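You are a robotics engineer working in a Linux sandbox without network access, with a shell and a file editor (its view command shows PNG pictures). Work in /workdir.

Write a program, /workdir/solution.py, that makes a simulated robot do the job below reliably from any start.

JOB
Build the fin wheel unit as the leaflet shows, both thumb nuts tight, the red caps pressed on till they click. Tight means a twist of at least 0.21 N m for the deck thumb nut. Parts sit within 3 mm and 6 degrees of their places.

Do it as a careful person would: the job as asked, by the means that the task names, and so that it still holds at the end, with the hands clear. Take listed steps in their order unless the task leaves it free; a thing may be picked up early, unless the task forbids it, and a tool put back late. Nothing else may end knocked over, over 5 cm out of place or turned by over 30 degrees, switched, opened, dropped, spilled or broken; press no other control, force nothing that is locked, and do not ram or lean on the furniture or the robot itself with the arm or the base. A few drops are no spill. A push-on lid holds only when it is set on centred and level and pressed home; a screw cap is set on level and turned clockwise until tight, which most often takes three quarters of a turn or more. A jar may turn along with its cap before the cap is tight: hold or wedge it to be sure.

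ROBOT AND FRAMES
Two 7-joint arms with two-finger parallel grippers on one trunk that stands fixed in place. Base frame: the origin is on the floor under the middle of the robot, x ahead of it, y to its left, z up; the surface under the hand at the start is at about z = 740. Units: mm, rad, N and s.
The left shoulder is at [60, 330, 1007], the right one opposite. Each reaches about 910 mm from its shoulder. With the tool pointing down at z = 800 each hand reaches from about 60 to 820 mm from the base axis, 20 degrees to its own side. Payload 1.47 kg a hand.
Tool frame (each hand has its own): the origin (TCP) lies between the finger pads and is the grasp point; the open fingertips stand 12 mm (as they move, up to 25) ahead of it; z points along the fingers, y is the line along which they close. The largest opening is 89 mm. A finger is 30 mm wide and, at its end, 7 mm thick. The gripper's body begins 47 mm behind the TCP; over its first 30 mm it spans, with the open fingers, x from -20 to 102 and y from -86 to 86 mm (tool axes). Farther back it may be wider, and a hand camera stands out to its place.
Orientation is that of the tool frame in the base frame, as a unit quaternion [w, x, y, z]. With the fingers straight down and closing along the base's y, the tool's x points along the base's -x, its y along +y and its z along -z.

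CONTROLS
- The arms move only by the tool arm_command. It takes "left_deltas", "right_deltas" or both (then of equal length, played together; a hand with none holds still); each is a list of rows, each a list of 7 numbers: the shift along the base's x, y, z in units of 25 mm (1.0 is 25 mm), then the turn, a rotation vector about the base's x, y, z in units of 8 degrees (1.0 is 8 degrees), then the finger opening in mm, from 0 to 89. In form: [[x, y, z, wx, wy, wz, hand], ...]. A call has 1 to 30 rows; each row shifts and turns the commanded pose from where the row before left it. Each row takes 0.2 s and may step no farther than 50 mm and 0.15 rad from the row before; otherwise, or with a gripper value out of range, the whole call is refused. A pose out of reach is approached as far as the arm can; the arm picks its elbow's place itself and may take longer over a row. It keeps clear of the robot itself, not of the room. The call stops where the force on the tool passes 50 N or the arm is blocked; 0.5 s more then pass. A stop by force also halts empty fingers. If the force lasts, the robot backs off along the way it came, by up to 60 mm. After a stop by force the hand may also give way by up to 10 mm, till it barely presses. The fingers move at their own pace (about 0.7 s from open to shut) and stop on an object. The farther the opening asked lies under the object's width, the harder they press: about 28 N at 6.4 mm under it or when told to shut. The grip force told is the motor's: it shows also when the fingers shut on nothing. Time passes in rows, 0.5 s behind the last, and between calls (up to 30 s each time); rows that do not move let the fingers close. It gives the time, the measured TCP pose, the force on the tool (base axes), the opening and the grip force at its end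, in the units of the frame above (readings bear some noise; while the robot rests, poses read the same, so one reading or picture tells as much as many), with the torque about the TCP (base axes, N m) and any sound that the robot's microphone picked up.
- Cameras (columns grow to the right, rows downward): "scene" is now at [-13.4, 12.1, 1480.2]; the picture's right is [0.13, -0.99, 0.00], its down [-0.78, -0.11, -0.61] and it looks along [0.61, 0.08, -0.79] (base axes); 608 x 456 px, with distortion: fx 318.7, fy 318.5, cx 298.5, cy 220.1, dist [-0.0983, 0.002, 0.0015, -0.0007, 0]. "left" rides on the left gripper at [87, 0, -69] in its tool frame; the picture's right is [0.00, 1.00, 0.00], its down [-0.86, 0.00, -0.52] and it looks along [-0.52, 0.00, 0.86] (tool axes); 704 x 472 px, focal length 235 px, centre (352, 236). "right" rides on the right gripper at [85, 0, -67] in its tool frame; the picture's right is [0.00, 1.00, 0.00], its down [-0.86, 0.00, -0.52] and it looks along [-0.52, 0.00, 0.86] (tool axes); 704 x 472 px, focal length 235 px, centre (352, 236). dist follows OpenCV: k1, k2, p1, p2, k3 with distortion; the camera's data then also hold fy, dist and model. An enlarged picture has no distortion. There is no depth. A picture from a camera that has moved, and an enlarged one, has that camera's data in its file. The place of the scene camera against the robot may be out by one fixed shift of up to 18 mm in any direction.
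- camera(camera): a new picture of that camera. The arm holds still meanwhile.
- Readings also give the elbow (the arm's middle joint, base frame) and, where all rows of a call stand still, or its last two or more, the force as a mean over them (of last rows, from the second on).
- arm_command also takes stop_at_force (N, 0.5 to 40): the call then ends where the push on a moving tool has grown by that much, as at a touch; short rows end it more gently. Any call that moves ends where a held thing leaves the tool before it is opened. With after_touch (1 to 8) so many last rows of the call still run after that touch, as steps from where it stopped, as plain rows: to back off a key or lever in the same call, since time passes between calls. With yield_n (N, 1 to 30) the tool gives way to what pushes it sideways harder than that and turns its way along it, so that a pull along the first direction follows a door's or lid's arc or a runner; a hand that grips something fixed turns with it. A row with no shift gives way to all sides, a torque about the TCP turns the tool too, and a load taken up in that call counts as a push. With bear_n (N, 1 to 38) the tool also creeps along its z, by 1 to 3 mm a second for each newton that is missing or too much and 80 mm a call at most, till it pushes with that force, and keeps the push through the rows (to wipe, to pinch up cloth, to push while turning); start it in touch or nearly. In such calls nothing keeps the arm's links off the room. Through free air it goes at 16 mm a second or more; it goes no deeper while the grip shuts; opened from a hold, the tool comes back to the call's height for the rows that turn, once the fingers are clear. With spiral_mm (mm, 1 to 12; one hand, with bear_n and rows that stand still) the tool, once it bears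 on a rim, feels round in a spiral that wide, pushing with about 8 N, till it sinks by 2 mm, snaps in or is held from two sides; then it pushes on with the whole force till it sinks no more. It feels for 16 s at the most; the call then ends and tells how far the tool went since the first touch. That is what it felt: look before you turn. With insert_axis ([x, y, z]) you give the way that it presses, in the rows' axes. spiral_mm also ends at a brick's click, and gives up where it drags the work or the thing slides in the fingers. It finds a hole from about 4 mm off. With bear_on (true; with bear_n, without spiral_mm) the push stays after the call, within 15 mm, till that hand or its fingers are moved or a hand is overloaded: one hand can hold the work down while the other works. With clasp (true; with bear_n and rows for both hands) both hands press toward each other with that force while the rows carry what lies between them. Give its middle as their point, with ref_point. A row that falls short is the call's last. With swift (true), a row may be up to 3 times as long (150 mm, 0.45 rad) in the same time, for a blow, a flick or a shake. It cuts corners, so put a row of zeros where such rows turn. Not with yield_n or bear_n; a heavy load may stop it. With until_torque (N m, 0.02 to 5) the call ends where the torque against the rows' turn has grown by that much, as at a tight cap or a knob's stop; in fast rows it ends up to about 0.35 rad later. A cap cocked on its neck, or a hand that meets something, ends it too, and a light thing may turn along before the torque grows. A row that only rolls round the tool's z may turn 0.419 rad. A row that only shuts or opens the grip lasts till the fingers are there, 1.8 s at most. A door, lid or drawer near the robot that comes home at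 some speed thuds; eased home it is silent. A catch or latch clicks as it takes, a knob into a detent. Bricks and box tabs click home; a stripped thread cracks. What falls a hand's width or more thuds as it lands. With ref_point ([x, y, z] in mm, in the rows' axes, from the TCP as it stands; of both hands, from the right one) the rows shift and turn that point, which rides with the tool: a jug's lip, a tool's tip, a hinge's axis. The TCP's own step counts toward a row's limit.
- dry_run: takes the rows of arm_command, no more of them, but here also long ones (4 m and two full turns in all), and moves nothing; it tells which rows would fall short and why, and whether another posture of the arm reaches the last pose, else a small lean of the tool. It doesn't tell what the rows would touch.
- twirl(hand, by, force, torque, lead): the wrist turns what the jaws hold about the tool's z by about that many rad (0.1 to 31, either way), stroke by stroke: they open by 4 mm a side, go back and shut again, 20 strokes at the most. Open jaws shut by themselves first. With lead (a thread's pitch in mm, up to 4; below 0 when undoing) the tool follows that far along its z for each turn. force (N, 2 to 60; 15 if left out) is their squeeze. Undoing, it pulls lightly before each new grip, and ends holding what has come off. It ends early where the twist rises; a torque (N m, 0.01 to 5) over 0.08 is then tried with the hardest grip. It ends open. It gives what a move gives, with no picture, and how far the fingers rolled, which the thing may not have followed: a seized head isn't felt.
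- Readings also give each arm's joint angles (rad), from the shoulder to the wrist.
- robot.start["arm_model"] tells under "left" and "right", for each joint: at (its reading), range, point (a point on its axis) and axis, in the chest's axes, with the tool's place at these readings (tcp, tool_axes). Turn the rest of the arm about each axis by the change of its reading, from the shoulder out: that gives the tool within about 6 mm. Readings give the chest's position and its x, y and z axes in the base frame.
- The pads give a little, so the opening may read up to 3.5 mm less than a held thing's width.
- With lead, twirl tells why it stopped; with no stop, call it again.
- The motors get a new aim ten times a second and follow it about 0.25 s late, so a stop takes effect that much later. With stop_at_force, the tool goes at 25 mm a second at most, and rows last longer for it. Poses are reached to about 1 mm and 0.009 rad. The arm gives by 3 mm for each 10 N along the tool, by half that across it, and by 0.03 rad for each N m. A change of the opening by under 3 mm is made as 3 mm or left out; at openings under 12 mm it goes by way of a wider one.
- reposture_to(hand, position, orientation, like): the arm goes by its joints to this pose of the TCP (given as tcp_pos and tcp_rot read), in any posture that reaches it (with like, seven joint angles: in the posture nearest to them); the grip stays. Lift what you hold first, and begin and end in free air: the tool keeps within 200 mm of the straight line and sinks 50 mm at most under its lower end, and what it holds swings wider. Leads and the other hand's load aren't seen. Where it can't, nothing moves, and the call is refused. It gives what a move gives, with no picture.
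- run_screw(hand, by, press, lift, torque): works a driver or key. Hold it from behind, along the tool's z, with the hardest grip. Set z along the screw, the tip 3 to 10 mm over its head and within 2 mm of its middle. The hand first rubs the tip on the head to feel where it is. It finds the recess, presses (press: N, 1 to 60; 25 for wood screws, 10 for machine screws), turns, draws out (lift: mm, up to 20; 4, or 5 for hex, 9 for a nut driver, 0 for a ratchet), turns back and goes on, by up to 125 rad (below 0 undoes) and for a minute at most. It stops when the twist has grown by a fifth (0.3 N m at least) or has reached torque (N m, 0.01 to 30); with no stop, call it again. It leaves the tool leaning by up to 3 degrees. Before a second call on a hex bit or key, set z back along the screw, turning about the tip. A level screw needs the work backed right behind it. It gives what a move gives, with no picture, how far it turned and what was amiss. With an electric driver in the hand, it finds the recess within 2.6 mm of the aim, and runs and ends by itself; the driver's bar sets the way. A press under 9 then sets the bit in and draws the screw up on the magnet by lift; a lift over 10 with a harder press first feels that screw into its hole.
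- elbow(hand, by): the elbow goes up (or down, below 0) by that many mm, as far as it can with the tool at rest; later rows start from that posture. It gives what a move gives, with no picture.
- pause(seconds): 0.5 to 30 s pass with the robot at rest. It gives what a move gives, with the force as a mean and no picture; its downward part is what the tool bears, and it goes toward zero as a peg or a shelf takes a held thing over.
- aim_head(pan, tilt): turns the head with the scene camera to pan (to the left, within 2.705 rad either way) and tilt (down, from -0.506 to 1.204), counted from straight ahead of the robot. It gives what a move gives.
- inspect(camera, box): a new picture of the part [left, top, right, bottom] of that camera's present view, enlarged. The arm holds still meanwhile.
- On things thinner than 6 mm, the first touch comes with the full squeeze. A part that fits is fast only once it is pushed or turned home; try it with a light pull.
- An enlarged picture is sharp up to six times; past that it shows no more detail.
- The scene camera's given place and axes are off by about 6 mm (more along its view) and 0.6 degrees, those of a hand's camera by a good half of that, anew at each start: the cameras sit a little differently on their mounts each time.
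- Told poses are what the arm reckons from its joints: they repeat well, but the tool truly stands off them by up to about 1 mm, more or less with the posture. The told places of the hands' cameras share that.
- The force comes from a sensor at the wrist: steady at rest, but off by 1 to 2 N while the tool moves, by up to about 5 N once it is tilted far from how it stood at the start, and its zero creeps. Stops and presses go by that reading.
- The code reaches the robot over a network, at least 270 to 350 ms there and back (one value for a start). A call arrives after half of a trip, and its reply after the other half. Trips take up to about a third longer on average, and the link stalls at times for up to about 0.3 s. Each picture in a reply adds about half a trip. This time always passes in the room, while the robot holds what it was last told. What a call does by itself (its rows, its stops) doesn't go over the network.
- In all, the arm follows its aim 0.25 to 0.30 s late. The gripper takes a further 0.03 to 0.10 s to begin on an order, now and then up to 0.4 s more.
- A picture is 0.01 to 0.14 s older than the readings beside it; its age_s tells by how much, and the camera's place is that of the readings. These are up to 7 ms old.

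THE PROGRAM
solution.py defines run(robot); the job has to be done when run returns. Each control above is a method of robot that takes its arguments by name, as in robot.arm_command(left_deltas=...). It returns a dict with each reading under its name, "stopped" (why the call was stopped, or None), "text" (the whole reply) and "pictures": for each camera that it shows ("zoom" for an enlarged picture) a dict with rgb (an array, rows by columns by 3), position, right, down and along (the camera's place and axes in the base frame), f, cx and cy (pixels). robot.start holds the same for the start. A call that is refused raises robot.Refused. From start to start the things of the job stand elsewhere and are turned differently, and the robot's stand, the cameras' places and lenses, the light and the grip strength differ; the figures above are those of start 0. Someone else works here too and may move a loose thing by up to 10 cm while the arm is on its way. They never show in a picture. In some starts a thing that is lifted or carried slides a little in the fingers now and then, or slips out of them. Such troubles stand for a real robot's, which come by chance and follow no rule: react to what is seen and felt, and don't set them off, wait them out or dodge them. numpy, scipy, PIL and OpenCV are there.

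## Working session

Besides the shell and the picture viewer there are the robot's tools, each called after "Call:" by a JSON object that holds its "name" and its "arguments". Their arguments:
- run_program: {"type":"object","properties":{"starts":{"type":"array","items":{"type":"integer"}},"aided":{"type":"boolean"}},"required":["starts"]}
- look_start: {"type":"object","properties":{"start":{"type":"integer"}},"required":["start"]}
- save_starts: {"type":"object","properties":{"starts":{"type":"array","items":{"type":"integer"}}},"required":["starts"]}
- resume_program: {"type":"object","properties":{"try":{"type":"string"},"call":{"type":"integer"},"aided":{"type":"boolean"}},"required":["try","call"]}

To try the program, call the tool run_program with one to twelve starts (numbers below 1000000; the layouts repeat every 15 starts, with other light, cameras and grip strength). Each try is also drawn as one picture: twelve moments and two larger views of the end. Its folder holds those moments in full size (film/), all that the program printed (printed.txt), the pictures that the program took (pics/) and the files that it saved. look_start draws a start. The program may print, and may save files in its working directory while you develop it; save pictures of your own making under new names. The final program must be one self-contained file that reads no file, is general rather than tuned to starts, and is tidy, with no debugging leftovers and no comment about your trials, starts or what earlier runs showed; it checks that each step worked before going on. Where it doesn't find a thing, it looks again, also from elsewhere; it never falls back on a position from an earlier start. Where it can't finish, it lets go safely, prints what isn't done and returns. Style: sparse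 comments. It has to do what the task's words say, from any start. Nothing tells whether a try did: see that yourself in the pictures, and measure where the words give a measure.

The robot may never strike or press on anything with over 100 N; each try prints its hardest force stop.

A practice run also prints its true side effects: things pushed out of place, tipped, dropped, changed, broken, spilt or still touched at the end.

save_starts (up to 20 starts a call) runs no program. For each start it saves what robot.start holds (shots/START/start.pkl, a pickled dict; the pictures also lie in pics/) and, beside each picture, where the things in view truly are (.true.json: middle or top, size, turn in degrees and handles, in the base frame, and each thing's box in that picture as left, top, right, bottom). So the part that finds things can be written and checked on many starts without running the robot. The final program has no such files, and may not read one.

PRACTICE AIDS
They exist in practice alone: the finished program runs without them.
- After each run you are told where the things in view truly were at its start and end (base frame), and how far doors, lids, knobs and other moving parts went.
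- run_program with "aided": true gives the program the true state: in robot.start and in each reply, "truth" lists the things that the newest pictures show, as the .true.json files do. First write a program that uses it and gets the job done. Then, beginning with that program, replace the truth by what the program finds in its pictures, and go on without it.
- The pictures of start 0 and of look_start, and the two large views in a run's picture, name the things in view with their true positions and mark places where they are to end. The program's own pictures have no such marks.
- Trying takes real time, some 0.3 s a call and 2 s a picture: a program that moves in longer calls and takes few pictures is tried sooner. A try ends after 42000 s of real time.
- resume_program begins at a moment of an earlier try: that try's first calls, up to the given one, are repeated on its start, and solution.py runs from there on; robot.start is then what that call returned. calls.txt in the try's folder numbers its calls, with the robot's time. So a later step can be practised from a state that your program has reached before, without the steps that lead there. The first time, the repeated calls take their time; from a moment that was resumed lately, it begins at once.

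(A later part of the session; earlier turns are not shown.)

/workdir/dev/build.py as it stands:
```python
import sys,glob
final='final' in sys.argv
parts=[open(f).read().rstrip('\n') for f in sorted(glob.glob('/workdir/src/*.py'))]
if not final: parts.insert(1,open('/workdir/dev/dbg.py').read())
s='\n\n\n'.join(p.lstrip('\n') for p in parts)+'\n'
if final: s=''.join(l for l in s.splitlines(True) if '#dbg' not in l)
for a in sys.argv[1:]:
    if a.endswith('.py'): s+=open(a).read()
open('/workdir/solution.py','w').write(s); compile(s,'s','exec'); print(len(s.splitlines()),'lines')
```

Call:
{"name": "run_program", "arguments": {"starts": [1005,1006,1007,1008,1009,1010,1011,1012], "aided": false}}

```text
start 1005: the program ran to its end; ended at 1431 s after 533 calls; force stops 0; side effects: none; picture: runs/037_start1005/film.png
truly, at the start (base frame, mm): drive gear middle [586.0, -98.0, 763.0], turned 96.0 degrees; pulling wheel middle [780.0, -29.0, 747.0], turned 52.0 degrees; drive gear middle [625.0, -315.0, 763.0], turned 164.0 degrees; sealing wheel middle [561.0, 224.0, 747.0], turned -47.0 degrees; drive gear middle [556.0, -197.0, 763.0], turned -78.0 degrees; pulling wheel middle [505.0, -53.0, 747.0], turned 84.0 degrees; drive gear middle [723.0, -124.0, 763.0], turned -127.0 degrees; sealing wheel middle [525.0, 395.0, 747.0], turned -43.0 degrees; idler gear middle [585.0, 69.0, 751.0], turned -159.0 degrees; deck plate middle [680.0, 441.0, 751.0], turned -75.0 degrees; wheel cap middle [494.0, 193.0, 747.0], turned -60.0 degrees; wheel cap middle [490.0, 261.0, 747.0], turned -4.0 degrees; wheel cap middle [698.0, 254.0, 747.0], turned -116.0 degrees; wheel cap middle [774.0, 269.0, 747.0], turned -161.0 degrees; deck thumb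 nut middle [454.0, -246.0, 755.0], turned -140.0 degrees; deck thumb nut middle [547.0, -293.0, 755.0], turned -42.0 degrees
truly, at the end (base frame, mm): drive gear middle [700.0, 145.0, 783.0], turned 76.0 degrees; pulling wheel middle [651.0, 145.0, 799.0], turned 81.0 degrees; drive gear middle [650.0, 145.0, 783.0], turned -159.0 degrees; sealing wheel middle [650.0, 54.0, 799.0], turned -22.0 degrees; drive gear middle [700.0, 54.0, 783.0], turned -83.0 degrees; pulling wheel middle [700.0, 145.0, 799.0], turned 136.0 degrees; drive gear middle [650.0, 54.0, 783.0], turned -142.0 degrees; sealing wheel middle [700.0, 54.0, 799.0], turned -82.0 degrees; idler gear middle [700.0, 100.0, 771.0], turned 160.0 degrees; deck plate middle [675.0, 100.0, 796.0], turned -90.0 degrees; wheel cap middle [700.0, 55.0, 813.0], turned -68.0 degrees; wheel cap middle [700.0, 145.0, 813.0], turned -13.0 degrees; wheel cap middle [650.0, 55.0, 813.0], turned 129.0 degrees; wheel cap middle [650.0, 145.0, 813.0], turned -173.0 degrees; deck thumb nut middle [675.0, 210.0, 805.0], turned -105.0 degrees; deck thumb nut middle [675.0, -10.0, 805.0], turned -30.0 degrees
The nut holds against 0.24 N m.
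The nut holds against 0.23 N m.
The fin wheel unit is built.

start 1006: the program ran to its end; ended at 1559 s after 567 calls; force stops 0; side effects: none; picture: runs/037_start1006/film.png
truly, at the start (base frame, mm): drive gear middle [608.0, -272.0, 763.0], turned 79.0 degrees; pulling wheel middle [700.0, -296.0, 747.0], turned -100.0 degrees; drive gear middle [497.0, -512.0, 763.0], turned 165.0 degrees; sealing wheel middle [502.0, 239.0, 747.0], turned 84.0 degrees; drive gear middle [767.0, -36.0, 763.0], turned 118.0 degrees; pulling wheel middle [554.0, -179.0, 747.0], turned -34.0 degrees; drive gear middle [819.0, -349.0, 763.0], turned 32.0 degrees; sealing wheel middle [481.0, 21.0, 747.0], turned 4.0 degrees; idler gear middle [472.0, -269.0, 751.0], turned 99.0 degrees; deck plate middle [665.0, 139.0, 751.0], turned -1.0 degrees; wheel cap middle [520.0, 361.0, 747.0], turned -63.0 degrees; wheel cap middle [602.0, 312.0, 747.0], turned 138.0 degrees; wheel cap middle [716.0, 373.0, 747.0], turned 81.0 degrees; wheel cap middle [835.0, 220.0, 747.0], turned -106.0 degrees; deck thumb nut middle [755.0, -167.0, 755.0], turned -24.0 degrees; deck thumb nut middle [631.0, -410.0, 755.0], turned -132.0 degrees
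truly, at the end (base frame, mm): drive gear middle [700.0, -145.0, 783.0], turned 144.0 degrees; pulling wheel middle [650.0, -55.0, 799.0], turned -69.0 degrees; drive gear middle [700.0, -55.0, 783.0], turned -112.0 degrees; sealing wheel middle [650.0, -145.0, 799.0], turned 76.0 degrees; drive gear middle [650.0, -145.0, 783.0], turned 136.0 degrees; pulling wheel middle [700.0, -55.0, 799.0], turned -52.0 degrees; drive gear middle [650.0, -55.0, 783.0], turned 51.0 degrees; sealing wheel middle [700.0, -145.0, 799.0], turned -36.0 degrees; idler gear middle [700.0, -100.0, 771.0], turned 126.0 degrees; deck plate middle [675.0, -100.0, 796.0], turned 90.0 degrees; wheel cap middle [700.0, -55.0, 813.0], turned -99.0 degrees; wheel cap middle [700.0, -145.0, 813.0], turned 102.0 degrees; wheel cap middle [650.0, -55.0, 813.0], turned 45.0 degrees; wheel cap middle [650.0, -145.0, 813.0], turned -138.0 degrees; deck thumb nut middle [675.0, -210.0, 805.0], turned -25.0 degrees; deck thumb nut middle [675.0, 10.0, 805.0], turned -105.0 degrees
The nut holds against 0.25 N m.
The nut holds against 0.24 N m.
Looking again: the sealing wheel is not where it was seen
The fin wheel unit is built.

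start 1007: the program ran to its end; ended at 1440 s after 502 calls; force stops 0; side effects: none; picture: runs/037_start1007/film.png
truly, at the start (base frame, mm): drive gear middle [837.0, -271.0, 763.0], turned 50.0 degrees; pulling wheel middle [547.0, -121.0, 747.0], turned 138.0 degrees; drive gear middle [485.0, -403.0, 763.0], turned 178.0 degrees; sealing wheel middle [489.0, 102.0, 747.0], turned -139.0 degrees; drive gear middle [726.0, 163.0, 763.0], turned -88.0 degrees; pulling wheel middle [706.0, -261.0, 747.0], turned -40.0 degrees; drive gear middle [768.0, -103.0, 763.0], turned -26.0 degrees; sealing wheel middle [560.0, -10.0, 747.0], turned 128.0 degrees; idler gear middle [660.0, -173.0, 751.0], turned 90.0 degrees; deck plate middle [610.0, 271.0, 751.0], turned -4.0 degrees; wheel cap middle [576.0, 165.0, 747.0], turned -141.0 degrees; wheel cap middle [510.0, 436.0, 747.0], turned 132.0 degrees; wheel cap middle [781.0, 306.0, 747.0], turned 95.0 degrees; wheel cap middle [757.0, 450.0, 747.0], turned -104.0 degrees; deck thumb nut middle [536.0, -194.0, 755.0], turned -55.0 degrees; deck thumb nut middle [593.0, -336.0, 755.0], turned -107.0 degrees
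truly, at the end (base frame, mm): drive gear middle [700.0, -45.0, 783.0], turned 66.0 degrees; pulling wheel middle [700.0, 45.0, 799.0], turned 122.0 degrees; drive gear middle [700.0, 45.0, 783.0], turned -118.0 degrees; sealing wheel middle [700.0, -45.0, 799.0], turned -174.0 degrees; drive gear middle [650.0, 45.0, 783.0], turned 0.0 degrees; pulling wheel middle [650.0, 45.0, 799.0], turned -61.0 degrees; drive gear middle [650.0, -45.0, 783.0], turned -2.0 degrees; sealing wheel middle [650.0, -45.0, 799.0], turned 117.0 degrees; idler gear middle [700.0, 0.0, 771.0], turned 111.0 degrees; deck plate middle [676.0, 0.0, 796.0], turned -90.0 degrees; wheel cap middle [700.0, 45.0, 813.0], turned -149.0 degrees; wheel cap middle [700.0, -45.0, 813.0], turned 88.0 degrees; wheel cap middle [650.0, -45.0, 813.0], turned 28.0 degrees; wheel cap middle [650.0, 45.0, 813.0], turned -136.0 degrees; deck thumb nut middle [675.0, 110.0, 805.0], turned -36.0 degrees; deck thumb nut middle [675.0, -110.0, 805.0], turned -103.0 degrees
The nut holds against 0.26 N m.
The nut holds against 0.27 N m.
The fin wheel unit is built.

start 1008: the program ran to its end; ended at 1770 s after 626 calls; force stops 0; side effects: none; picture: runs/037_start1008/film.png
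truly, at the start (base frame, mm): drive gear middle [725.0, -360.0, 763.0], turned 95.0 degrees; pulling wheel middle [528.0, 46.0, 747.0], turned -25.0 degrees; drive gear middle [619.0, -130.0, 763.0], turned 160.0 degrees; sealing wheel middle [507.0, 150.0, 747.0], turned -91.0 degrees; drive gear middle [699.0, -129.0, 763.0], turned -90.0 degrees; pulling wheel middle [535.0, -133.0, 747.0], turned -163.0 degrees; drive gear middle [724.0, -259.0, 763.0], turned -169.0 degrees; sealing wheel middle [776.0, -20.0, 747.0], turned 120.0 degrees; idler gear middle [465.0, -333.0, 751.0], turned -7.0 degrees; deck plate middle [635.0, 332.0, 751.0], turned -7.0 degrees; wheel cap middle [561.0, 541.0, 747.0], turned -117.0 degrees; wheel cap middle [877.0, 456.0, 747.0], turned 83.0 degrees; wheel cap middle [462.0, 292.0, 747.0], turned 8.0 degrees; wheel cap middle [694.0, 443.0, 747.0], turned -153.0 degrees; deck thumb nut middle [597.0, 7.0, 755.0], turned 49.0 degrees; deck thumb nut middle [493.0, -210.0, 755.0], turned -151.0 degrees
truly, at the end (base frame, mm): drive gear middle [650.0, 145.0, 783.0], turned 139.0 degrees; pulling wheel middle [700.0, 145.0, 799.0], turned 15.0 degrees; drive gear middle [700.0, 145.0, 783.0], turned -165.0 degrees; sealing wheel middle [700.0, 54.0, 799.0], turned -89.0 degrees; drive gear middle [650.0, 55.0, 783.0], turned -93.0 degrees; pulling wheel middle [650.0, 145.0, 799.0], turned -161.0 degrees; drive gear middle [700.0, 54.0, 783.0], turned -149.0 degrees; sealing wheel middle [650.0, 55.0, 799.0], turned 150.0 degrees; idler gear middle [700.0, 99.0, 771.0], turned 38.0 degrees; deck plate middle [675.0, 100.0, 796.0], turned -90.0 degrees; wheel cap middle [700.0, 55.0, 813.0], turned -165.0 degrees; wheel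 cap middle [650.0, 55.0, 813.0], turned 59.0 degrees; wheel cap middle [700.0, 145.0, 813.0], turned -4.0 degrees; wheel cap middle [650.0, 145.0, 813.0], turned 179.0 degrees; deck thumb nut middle [675.0, -10.0, 805.0], turned -3.0 degrees; deck thumb nut middle [675.0, 210.0, 805.0], turned -120.0 degrees
Looking again: the drive gear slipped out
Looking again: the drive gear slipped out
The nut holds against 0.22 N m.
The nut holds against 0.21 N m.
The fin wheel unit is built.

start 1009: the program ran to its end; ended at 1415 s after 526 calls; force stops 0; side effects: none; picture: runs/037_start1009/film.png
truly, at the start (base frame, mm): drive gear middle [505.0, -284.0, 763.0], turned 180.0 degrees; pulling wheel middle [813.0, 105.0, 747.0], turned -77.0 degrees; drive gear middle [570.0, -418.0, 763.0], turned -156.0 degrees; sealing wheel middle [577.0, 147.0, 747.0], turned -82.0 degrees; drive gear middle [704.0, -125.0, 763.0], turned 30.0 degrees; pulling wheel middle [559.0, -13.0, 747.0], turned 46.0 degrees; drive gear middle [687.0, -245.0, 763.0], turned 134.0 degrees; sealing wheel middle [488.0, 241.0, 747.0], turned 95.0 degrees; idler gear middle [477.0, -4.0, 751.0], turned -85.0 degrees; deck plate middle [690.0, 339.0, 751.0], turned 7.0 degrees; wheel cap middle [694.0, 210.0, 747.0], turned -108.0 degrees; wheel cap middle [569.0, 454.0, 747.0], turned -81.0 degrees; wheel cap middle [735.0, 524.0, 747.0], turned 11.0 degrees; wheel cap middle [884.0, 426.0, 747.0], turned 143.0 degrees; deck thumb nut middle [569.0, -249.0, 755.0], turned 89.0 degrees; deck thumb nut middle [585.0, -341.0, 755.0], turned -25.0 degrees
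truly, at the end (base frame, mm): drive gear middle [700.0, 95.0, 783.0], turned -144.0 degrees; pulling wheel middle [650.0, 94.0, 799.0], turned -55.0 degrees; drive gear middle [650.0, 94.0, 783.0], turned -115.0 degrees; sealing wheel middle [650.0, 5.0, 799.0], turned -47.0 degrees; drive gear middle [650.0, 5.0, 783.0], turned 13.0 degrees; pulling wheel middle [701.0, 95.0, 799.0], turned 95.0 degrees; drive gear middle [700.0, 5.0, 783.0], turned 142.0 degrees; sealing wheel middle [700.0, 5.0, 799.0], turned 82.0 degrees; idler gear middle [700.0, 50.0, 771.0], turned -100.0 degrees; deck plate middle [675.0, 50.0, 796.0], turned -90.0 degrees; wheel cap middle [650.0, 95.0, 813.0], turned 144.0 degrees; wheel cap middle [700.0, 95.0, 813.0], turned -113.0 degrees; wheel cap middle [700.0, 5.0, 813.0], turned -33.0 degrees; wheel cap middle [650.0, 5.0, 813.0], turned 86.0 degrees; deck thumb nut middle [675.0, 160.0, 805.0], turned 135.0 degrees; deck thumb nut middle [675.0, -60.0, 805.0], turned -17.0 degrees
Looking again: the drive gear is not where it was seen
The nut holds against 0.29 N m.
The nut holds against 0.31 N m.
The fin wheel unit is built.

start 1010: the program ran to its end; ended at 1490 s after 548 calls; force stops 0; side effects: none; picture: runs/037_start1010/film.png
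truly, at the start (base frame, mm): drive gear middle [650.0, -221.0, 763.0], turned -104.0 degrees; pulling wheel middle [473.0, 6.0, 747.0], turned -68.0 degrees; drive gear middle [634.0, -347.0, 763.0], turned 94.0 degrees; sealing wheel middle [486.0, 113.0, 747.0], turned 115.0 degrees; drive gear middle [494.0, -448.0, 763.0], turned -20.0 degrees; pulling wheel middle [570.0, -233.0, 747.0], turned 167.0 degrees; drive gear middle [581.0, -131.0, 763.0], turned 50.0 degrees; sealing wheel middle [585.0, 371.0, 747.0], turned 70.0 degrees; idler gear middle [754.0, -389.0, 751.0], turned 53.0 degrees; deck plate middle [686.0, 150.0, 751.0], turned -2.0 degrees; wheel cap middle [576.0, 284.0, 747.0], turned -9.0 degrees; wheel cap middle [478.0, 226.0, 747.0], turned -152.0 degrees; wheel cap middle [544.0, -38.0, 747.0], turned 9.0 degrees; wheel cap middle [862.0, 246.0, 747.0], turned 43.0 degrees; deck thumb nut middle [467.0, -167.0, 755.0], turned -30.0 degrees; deck thumb nut middle [809.0, -164.0, 755.0], turned 174.0 degrees
truly, at the end (base frame, mm): drive gear middle [650.0, -95.0, 783.0], turned -111.0 degrees; pulling wheel middle [700.0, -5.0, 799.0], turned -70.0 degrees; drive gear middle [700.0, -95.0, 783.0], turned 155.0 degrees; sealing wheel middle [700.0, -95.0, 799.0], turned 35.0 degrees; drive gear middle [700.0, -5.0, 783.0], turned 50.0 degrees; pulling wheel middle [650.0, -5.0, 799.0], turned 170.0 degrees; drive gear middle [650.0, -5.0, 783.0], turned 49.0 degrees; sealing wheel middle [650.0, -95.0, 799.0], turned 69.0 degrees; idler gear middle [700.0, -50.0, 771.0], turned 108.0 degrees; deck plate middle [676.0, -50.0, 796.0], turned -90.0 degrees; wheel cap middle [650.0, -5.0, 813.0], turned -34.0 degrees; wheel cap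 middle [700.0, -5.0, 813.0], turned -168.0 degrees; wheel cap middle [700.0, -95.0, 813.0], turned -15.0 degrees; wheel cap middle [650.0, -95.0, 813.0], turned 11.0 degrees; deck thumb nut middle [675.0, 60.0, 805.0], turned -10.0 degrees; deck thumb nut middle [675.0, -160.0, 805.0], turned 165.0 degrees
The nut holds against 0.25 N m.
The nut holds against 0.24 N m.
The fin wheel unit is built.

start 1011: the program ran to its end; ended at 2057 s after 805 calls; force stops 0; side effects: none; picture: runs/037_start1011/film.png
truly, at the start (base frame, mm): drive gear middle [582.0, 58.0, 763.0], turned -11.0 degrees; pulling wheel middle [558.0, -296.0, 747.0], turned -155.0 degrees; drive gear middle [439.0, -255.0, 763.0], turned -92.0 degrees; sealing wheel middle [498.0, 137.0, 747.0], turned -31.0 degrees; drive gear middle [785.0, -295.0, 763.0], turned -82.0 degrees; pulling wheel middle [444.0, 41.0, 747.0], turned 150.0 degrees; drive gear middle [672.0, -238.0, 763.0], turned -100.0 degrees; sealing wheel middle [797.0, 17.0, 747.0], turned -111.0 degrees; idler gear middle [609.0, -435.0, 751.0], turned -32.0 degrees; deck plate middle [662.0, 268.0, 751.0], turned 4.0 degrees; wheel cap middle [792.0, 408.0, 747.0], turned -9.0 degrees; wheel cap middle [581.0, 145.0, 747.0], turned -4.0 degrees; wheel cap middle [675.0, 422.0, 747.0], turned 129.0 degrees; wheel cap middle [844.0, 309.0, 747.0], turned 84.0 degrees; deck thumb nut middle [594.0, -113.0, 755.0], turned -68.0 degrees; deck thumb nut middle [468.0, -338.0, 755.0], turned -26.0 degrees
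truly, at the end (base frame, mm): drive gear middle [650.0, 45.0, 783.0], turned -11.0 degrees; pulling wheel middle [705.0, 45.0, 810.0], turned -110.0 degrees; drive gear middle [700.0, 45.0, 783.0], turned -52.0 degrees; sealing wheel middle [498.0, 137.0, 747.0], turned -31.0 degrees; drive gear middle [650.0, -45.0, 783.0], turned -66.0 degrees; pulling wheel middle [653.0, 42.0, 808.0], turned 105.0 degrees; drive gear middle [700.0, -45.0, 783.0], turned -89.0 degrees; sealing wheel middle [797.0, 17.0, 747.0], turned -111.0 degrees; idler gear middle [700.0, -1.0, 771.0], turned 33.0 degrees; deck plate middle [675.0, 0.0, 796.0], turned -90.0 degrees; wheel cap middle [792.0, 408.0, 747.0], turned -9.0 degrees; wheel cap middle [581.0, 145.0, 747.0], turned -4.0 degrees; wheel cap middle [675.0, 422.0, 747.0], turned 129.0 degrees; wheel cap middle [844.0, 309.0, 747.0], turned 84.0 degrees; deck thumb nut middle [675.0, -110.0, 805.0], turned -38.0 degrees; deck thumb nut middle [675.0, 110.0, 805.0], turned 14.0 degrees
The nut holds against 0.29 N m.
Looking again: the thumb nut slipped out
The nut holds against 0.29 N m.
Looking again: the pulling wheel does not go in
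Looking again: the pulling wheel slipped out
Looking again: the pulling wheel slipped out
Looking again: the right arm was stopped: stopped in row 1 (right hand): the held thing left the tool; the commanded pose is now the measured one
Looking again: no pulling wheel is in sight
Looking again: no pulling wheel is in sight
Looking again: no pulling wheel is in sight
Looking again: no pulling wheel is in sight
Stopped: the pulling wheel could not be fitted
Not fitted: pulling wheel, pulling wheel, sealing wheel, sealing wheel, wheel cap, wheel cap, wheel cap, wheel cap

start 1012: the program ran to its end; ended at 1809 s after 650 calls; force stops 0; side effects: none; picture: runs/037_start1012/film.png
truly, at the start (base frame, mm): drive gear middle [552.0, -167.0, 763.0], turned -69.0 degrees; pulling wheel middle [455.0, 114.0, 747.0], turned 139.0 degrees; drive gear middle [739.0, -292.0, 763.0], turned 12.0 degrees; sealing wheel middle [473.0, 195.0, 747.0], turned -22.0 degrees; drive gear middle [777.0, -477.0, 763.0], turned 100.0 degrees; pulling wheel middle [480.0, -422.0, 747.0], turned -151.0 degrees; drive gear middle [761.0, -377.0, 763.0], turned -170.0 degrees; sealing wheel middle [445.0, 18.0, 747.0], turned -111.0 degrees; idler gear middle [626.0, -360.0, 751.0], turned 89.0 degrees; deck plate middle [655.0, 180.0, 751.0], turned -10.0 degrees; wheel cap middle [575.0, -12.0, 747.0], turned -62.0 degrees; wheel cap middle [779.0, 38.0, 747.0], turned 98.0 degrees; wheel cap middle [573.0, 326.0, 747.0], turned -131.0 degrees; wheel cap middle [658.0, 362.0, 747.0], turned 116.0 degrees; deck thumb nut middle [758.0, -222.0, 755.0], turned -2.0 degrees; deck thumb nut middle [899.0, -382.0, 755.0], turned -134.0 degrees
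truly, at the end (base frame, mm): drive gear middle [700.0, -55.0, 783.0], turned -28.0 degrees; pulling wheel middle [700.0, -55.0, 799.0], turned 92.0 degrees; drive gear middle [650.0, -55.0, 783.0], turned 53.0 degrees; sealing wheel middle [650.0, -145.0, 799.0], turned -53.0 degrees; drive gear middle [650.0, -145.0, 783.0], turned 127.0 degrees; pulling wheel middle [650.0, -55.0, 799.0], turned -127.0 degrees; drive gear middle [700.0, -145.0, 783.0], turned -152.0 degrees; sealing wheel middle [700.0, -145.0, 799.0], turned -152.0 degrees; idler gear middle [700.0, -100.0, 771.0], turned 134.0 degrees; deck plate middle [674.0, -100.0, 796.0], turned -90.0 degrees; wheel cap middle [700.0, -55.0, 813.0], turned -41.0 degrees; wheel cap middle [650.0, -145.0, 813.0], turned 134.0 degrees; wheel cap middle [700.0, -145.0, 813.0], turned -167.0 degrees; wheel cap middle [650.0, -55.0, 813.0], turned 80.0 degrees; deck thumb nut middle [675.0, 10.0, 805.0], turned 29.0 degrees; deck thumb nut middle [675.0, -210.0, 805.0], turned -156.0 degrees
Looking again: the right arm falls short
The nut holds against 0.25 N m.
Looking again: the right arm falls short
The arm keeps its posture: it found no way there; nothing moved
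The nut holds against 0.25 N m.
The fin wheel unit is built.
```

View /workdir/runs/037_start1011/film.png

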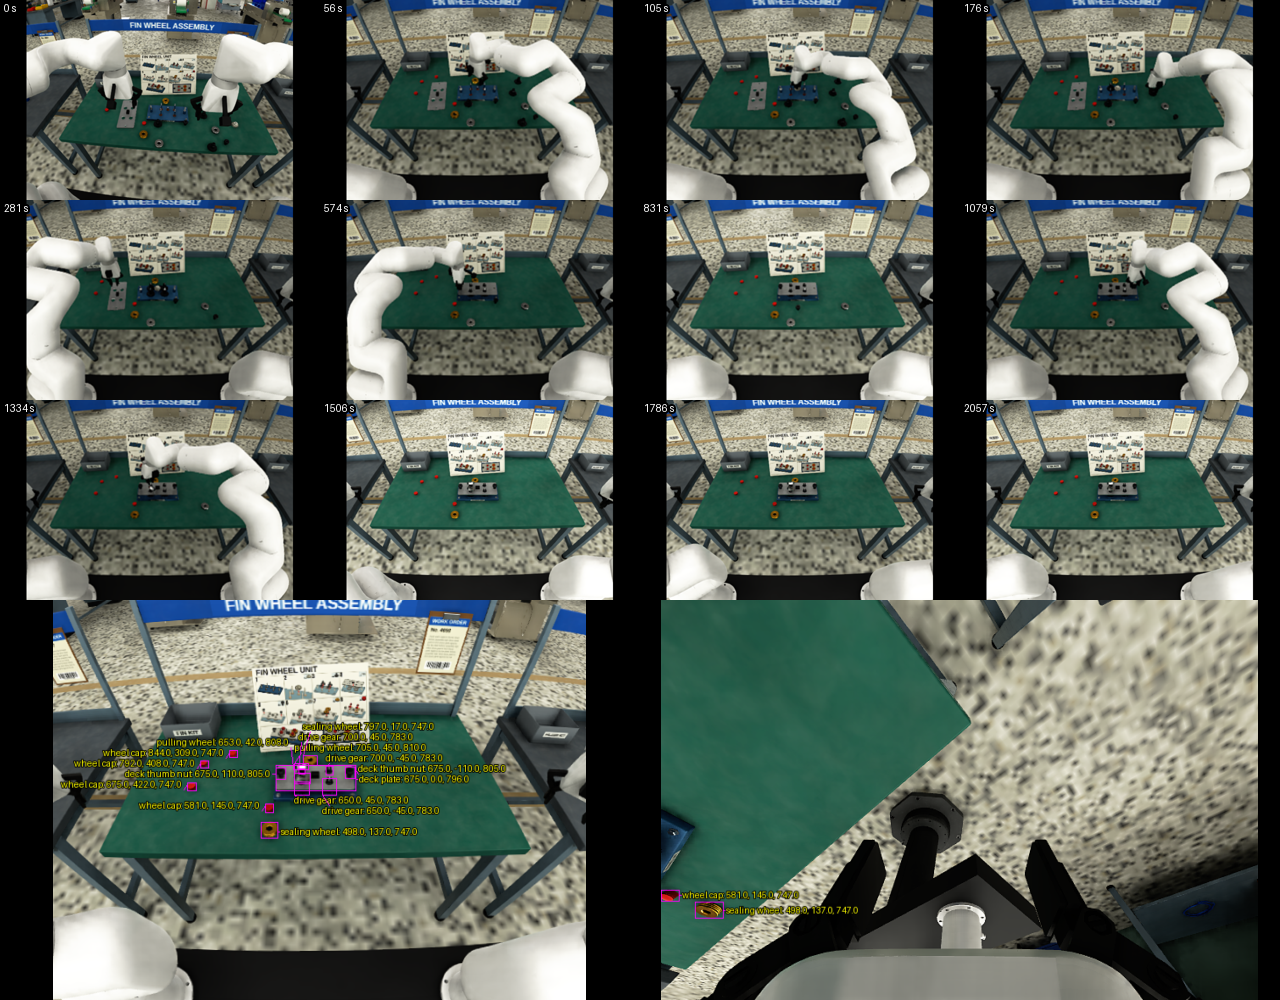

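```bash
cd /workdir; ls runs/037_start1011/pics | grep png | tr '\n' ' ' | cut -c1-2500; echo; grep -n -E "aim_head|twirl|reposture" runs/037_start1011/calls.txt | awk '{print $1,$2,$4}' | tr '\n' ';'
```

```text
000_left.png 000_right.png 000_scene.png 011_scene.png 012_zoom.png 013_zoom.png 014_zoom.png 017_zoom.png 019_zoom.png 022_zoom.png 024_zoom.png 028_zoom.png 031_zoom.png 033_zoom.png 036_zoom.png 041_scene.png 042_zoom.png 043_zoom.png 044_zoom.png 047_zoom.png 051_zoom.png 060_zoom.png 073_zoom.png 076_zoom.png 080_zoom.png 089_zoom.png 096_zoom.png 101_zoom.png 104_zoom.png 113_zoom.png 121_zoom.png 124_zoom.png 128_zoom.png 134_zoom.png 143_zoom.png 146_zoom.png 149_zoom.png 157_zoom.png 165_zoom.png 169_zoom.png 172_zoom.png 181_zoom.png 186_zoom.png 191_zoom.png 194_zoom.png 201_zoom.png 209_zoom.png 212_zoom.png 219_zoom.png 287_zoom.png 290_zoom.png 293_zoom.png 300_zoom.png 307_zoom.png 310_zoom.png 319_scene.png 320_zoom.png 321_zoom.png 322_zoom.png 324_zoom.png 326_zoom.png 328_zoom.png 342_zoom.png 344_zoom.png 346_zoom.png 359_zoom.png 362_zoom.png 364_zoom.png 366_zoom.png 369_zoom.png 376_zoom.png 437_zoom.png 440_zoom.png 442_zoom.png 445_zoom.png 452_zoom.png 473_scene.png 474_zoom.png 475_zoom.png 476_zoom.png 479_zoom.png 482_zoom.png 485_zoom.png 489_zoom.png 493_zoom.png 497_zoom.png 501_zoom.png 505_zoom.png 509_zoom.png 513_zoom.png 518_zoom.png 522_zoom.png 526_zoom.png 529_zoom.png 532_zoom.png 535_zoom.png 538_zoom.png 541_zoom.png 544_zoom.png 546_zoom.png 548_zoom.png 551_zoom.png 564_scene.png 565_zoom.png 566_zoom.png 567_zoom.png 570_zoom.png 573_zoom.png 576_zoom.png 579_zoom.png 582_zoom.png 586_zoom.png 590_zoom.png 594_zoom.png 598_zoom.png 602_zoom.png 605_zoom.png 608_zoom.png 613_zoom.png 617_zoom.png 621_zoom.png 624_zoom.png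 627_zoom.png 630_zoom.png 633_zoom.png 635_zoom.png 638_scene.png 639_zoom.png 640_zoom.png 641_zoom.png 644_zoom.png 647_zoom.png 650_zoom.png 654_zoom.png 658_zoom.png 662_zoom.png 666_zoom.png 670_zoom.png 674_zoom.png 678_zoom.png 681_zoom.png 684_zoom.png 688_zoom.png 693_zoom.png 697_zoom.png 700_zoom.png 703_zoom.png 706_zoom.png 709_zoom.png 711_zoom.png 715_scene.png 716_zoom.png 717_zoom.png 718_zoom.png 721_zoom.png 724_zoom.png 727_zoom.png 730_zoom.png 733_zoom.png 737_zoom.png 741_zoom.png 745_zoom.png 749_zoom.png 753_zoom.png 756_zoom.png 759_zoom.png 763_zoom.png 767_zoom.png 772_zoom.png 775_zoom.png 778_zoom.png 781_zoom.png 784_zoom.png 786_zoom.png 789_scene.png 790_zoom.png 791_zoom.png 792_zoom.png 795_zoom.png 798_zoom.png 801_zoom.png 805_zoom.png 809_zoom.png 813_zoom.png 817_zoom.png 821_zoom.png 825_zoom.png 829_zoom.png 832_zoom.png 835_zoom.png 839_zoom.png 843_zoo

7:7 23.8 aim_head;31:31 72.7 aim_head;192:192 453.1 twirl;193:193 513.7 twirl;194:194 574.2 twirl;195:195 638.4 twirl;274:274 832.6 aim_head;334:334 1018.8 twirl;335:335 1079.2 twirl;336:336 1139.4 twirl;420:420 1341.5 aim_head;509:509 1505.8 aim_head;582:582 1645.1 aim_head;657:657 1784.8 reposture_to;658:658 1786.1 aim_head;731:731 1922.8 aim_head;
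```

```bash
cd /workdir && python3 -c "
import cv2,numpy as np
ims=[]
for n in (440,442,445,452,479,482,485,546,548,551,570,573):
    im=cv2.imread('/workdir/runs/037_start1011/pics/%03d_zoom.png'%n); im=cv2.resize((255*(im/255.)**.7).astype('u1'),(469,314)); cv2.putText(im,str(n),(5,20),0,.7,(0,255,255),2); ims.append(im)
cv2.imwrite('/workdir/dev/o.png',np.vstack([np.hstack(ims[i:i+3]) for i in range(0,12,3)]))"; sed -n '392,421p' runs/037_start1011/calls.txt | awk '{print $1,$2,$4}' | tr '\n' ';'; echo;  sed -n '492,510p' runs/037_start1011/calls.txt | awk '{print $1,$2,$4}' | tr '\n' ';'; python3 dev/build.py
```

```text
392 1281.1 arm_command;393 1284.9 arm_command;394 1285.2 inspect;395 1286.5 arm_command;396 1288.8 arm_command;397 1290.6 arm_command;398 1292.8 arm_command;399 1294.9 arm_command;400 1296.4 arm_command;401 1296.9 inspect;402 1298.3 arm_command;403 1301.5 arm_command;404 1303.9 arm_command;405 1306.4 arm_command;406 1308.2 arm_command;407 1310.6 arm_command;408 1313.1 arm_command;409 1315.5 arm_command;410 1318.0 arm_command;411 1320.5 arm_command;412 1323.0 arm_command;413 1325.4 arm_command;414 1327.9 arm_command;415 1330.4 arm_command;416 1332.4 arm_command;417 1333.9 arm_command;418 1335.0 arm_command;419 1340.2 arm_command;420 1341.5 aim_head;421 1341.8 camera;
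492 1472.4 arm_command;493 1472.8 inspect;494 1477.0 arm_command;495 1477.3 inspect;496 1480.1 arm_command;497 1483.9 arm_command;498 1484.3 inspect;499 1485.5 arm_command;500 1487.8 arm_command;501 1489.6 arm_command;502 1491.8 arm_command;503 1494.9 arm_command;504 1496.2 arm_command;505 1496.9 arm_command;506 1498.2 arm_command;507 1499.5 arm_command;508 1504.5 arm_command;509 1505.8 aim_head;510 1506.1 camera;1716 lines
```

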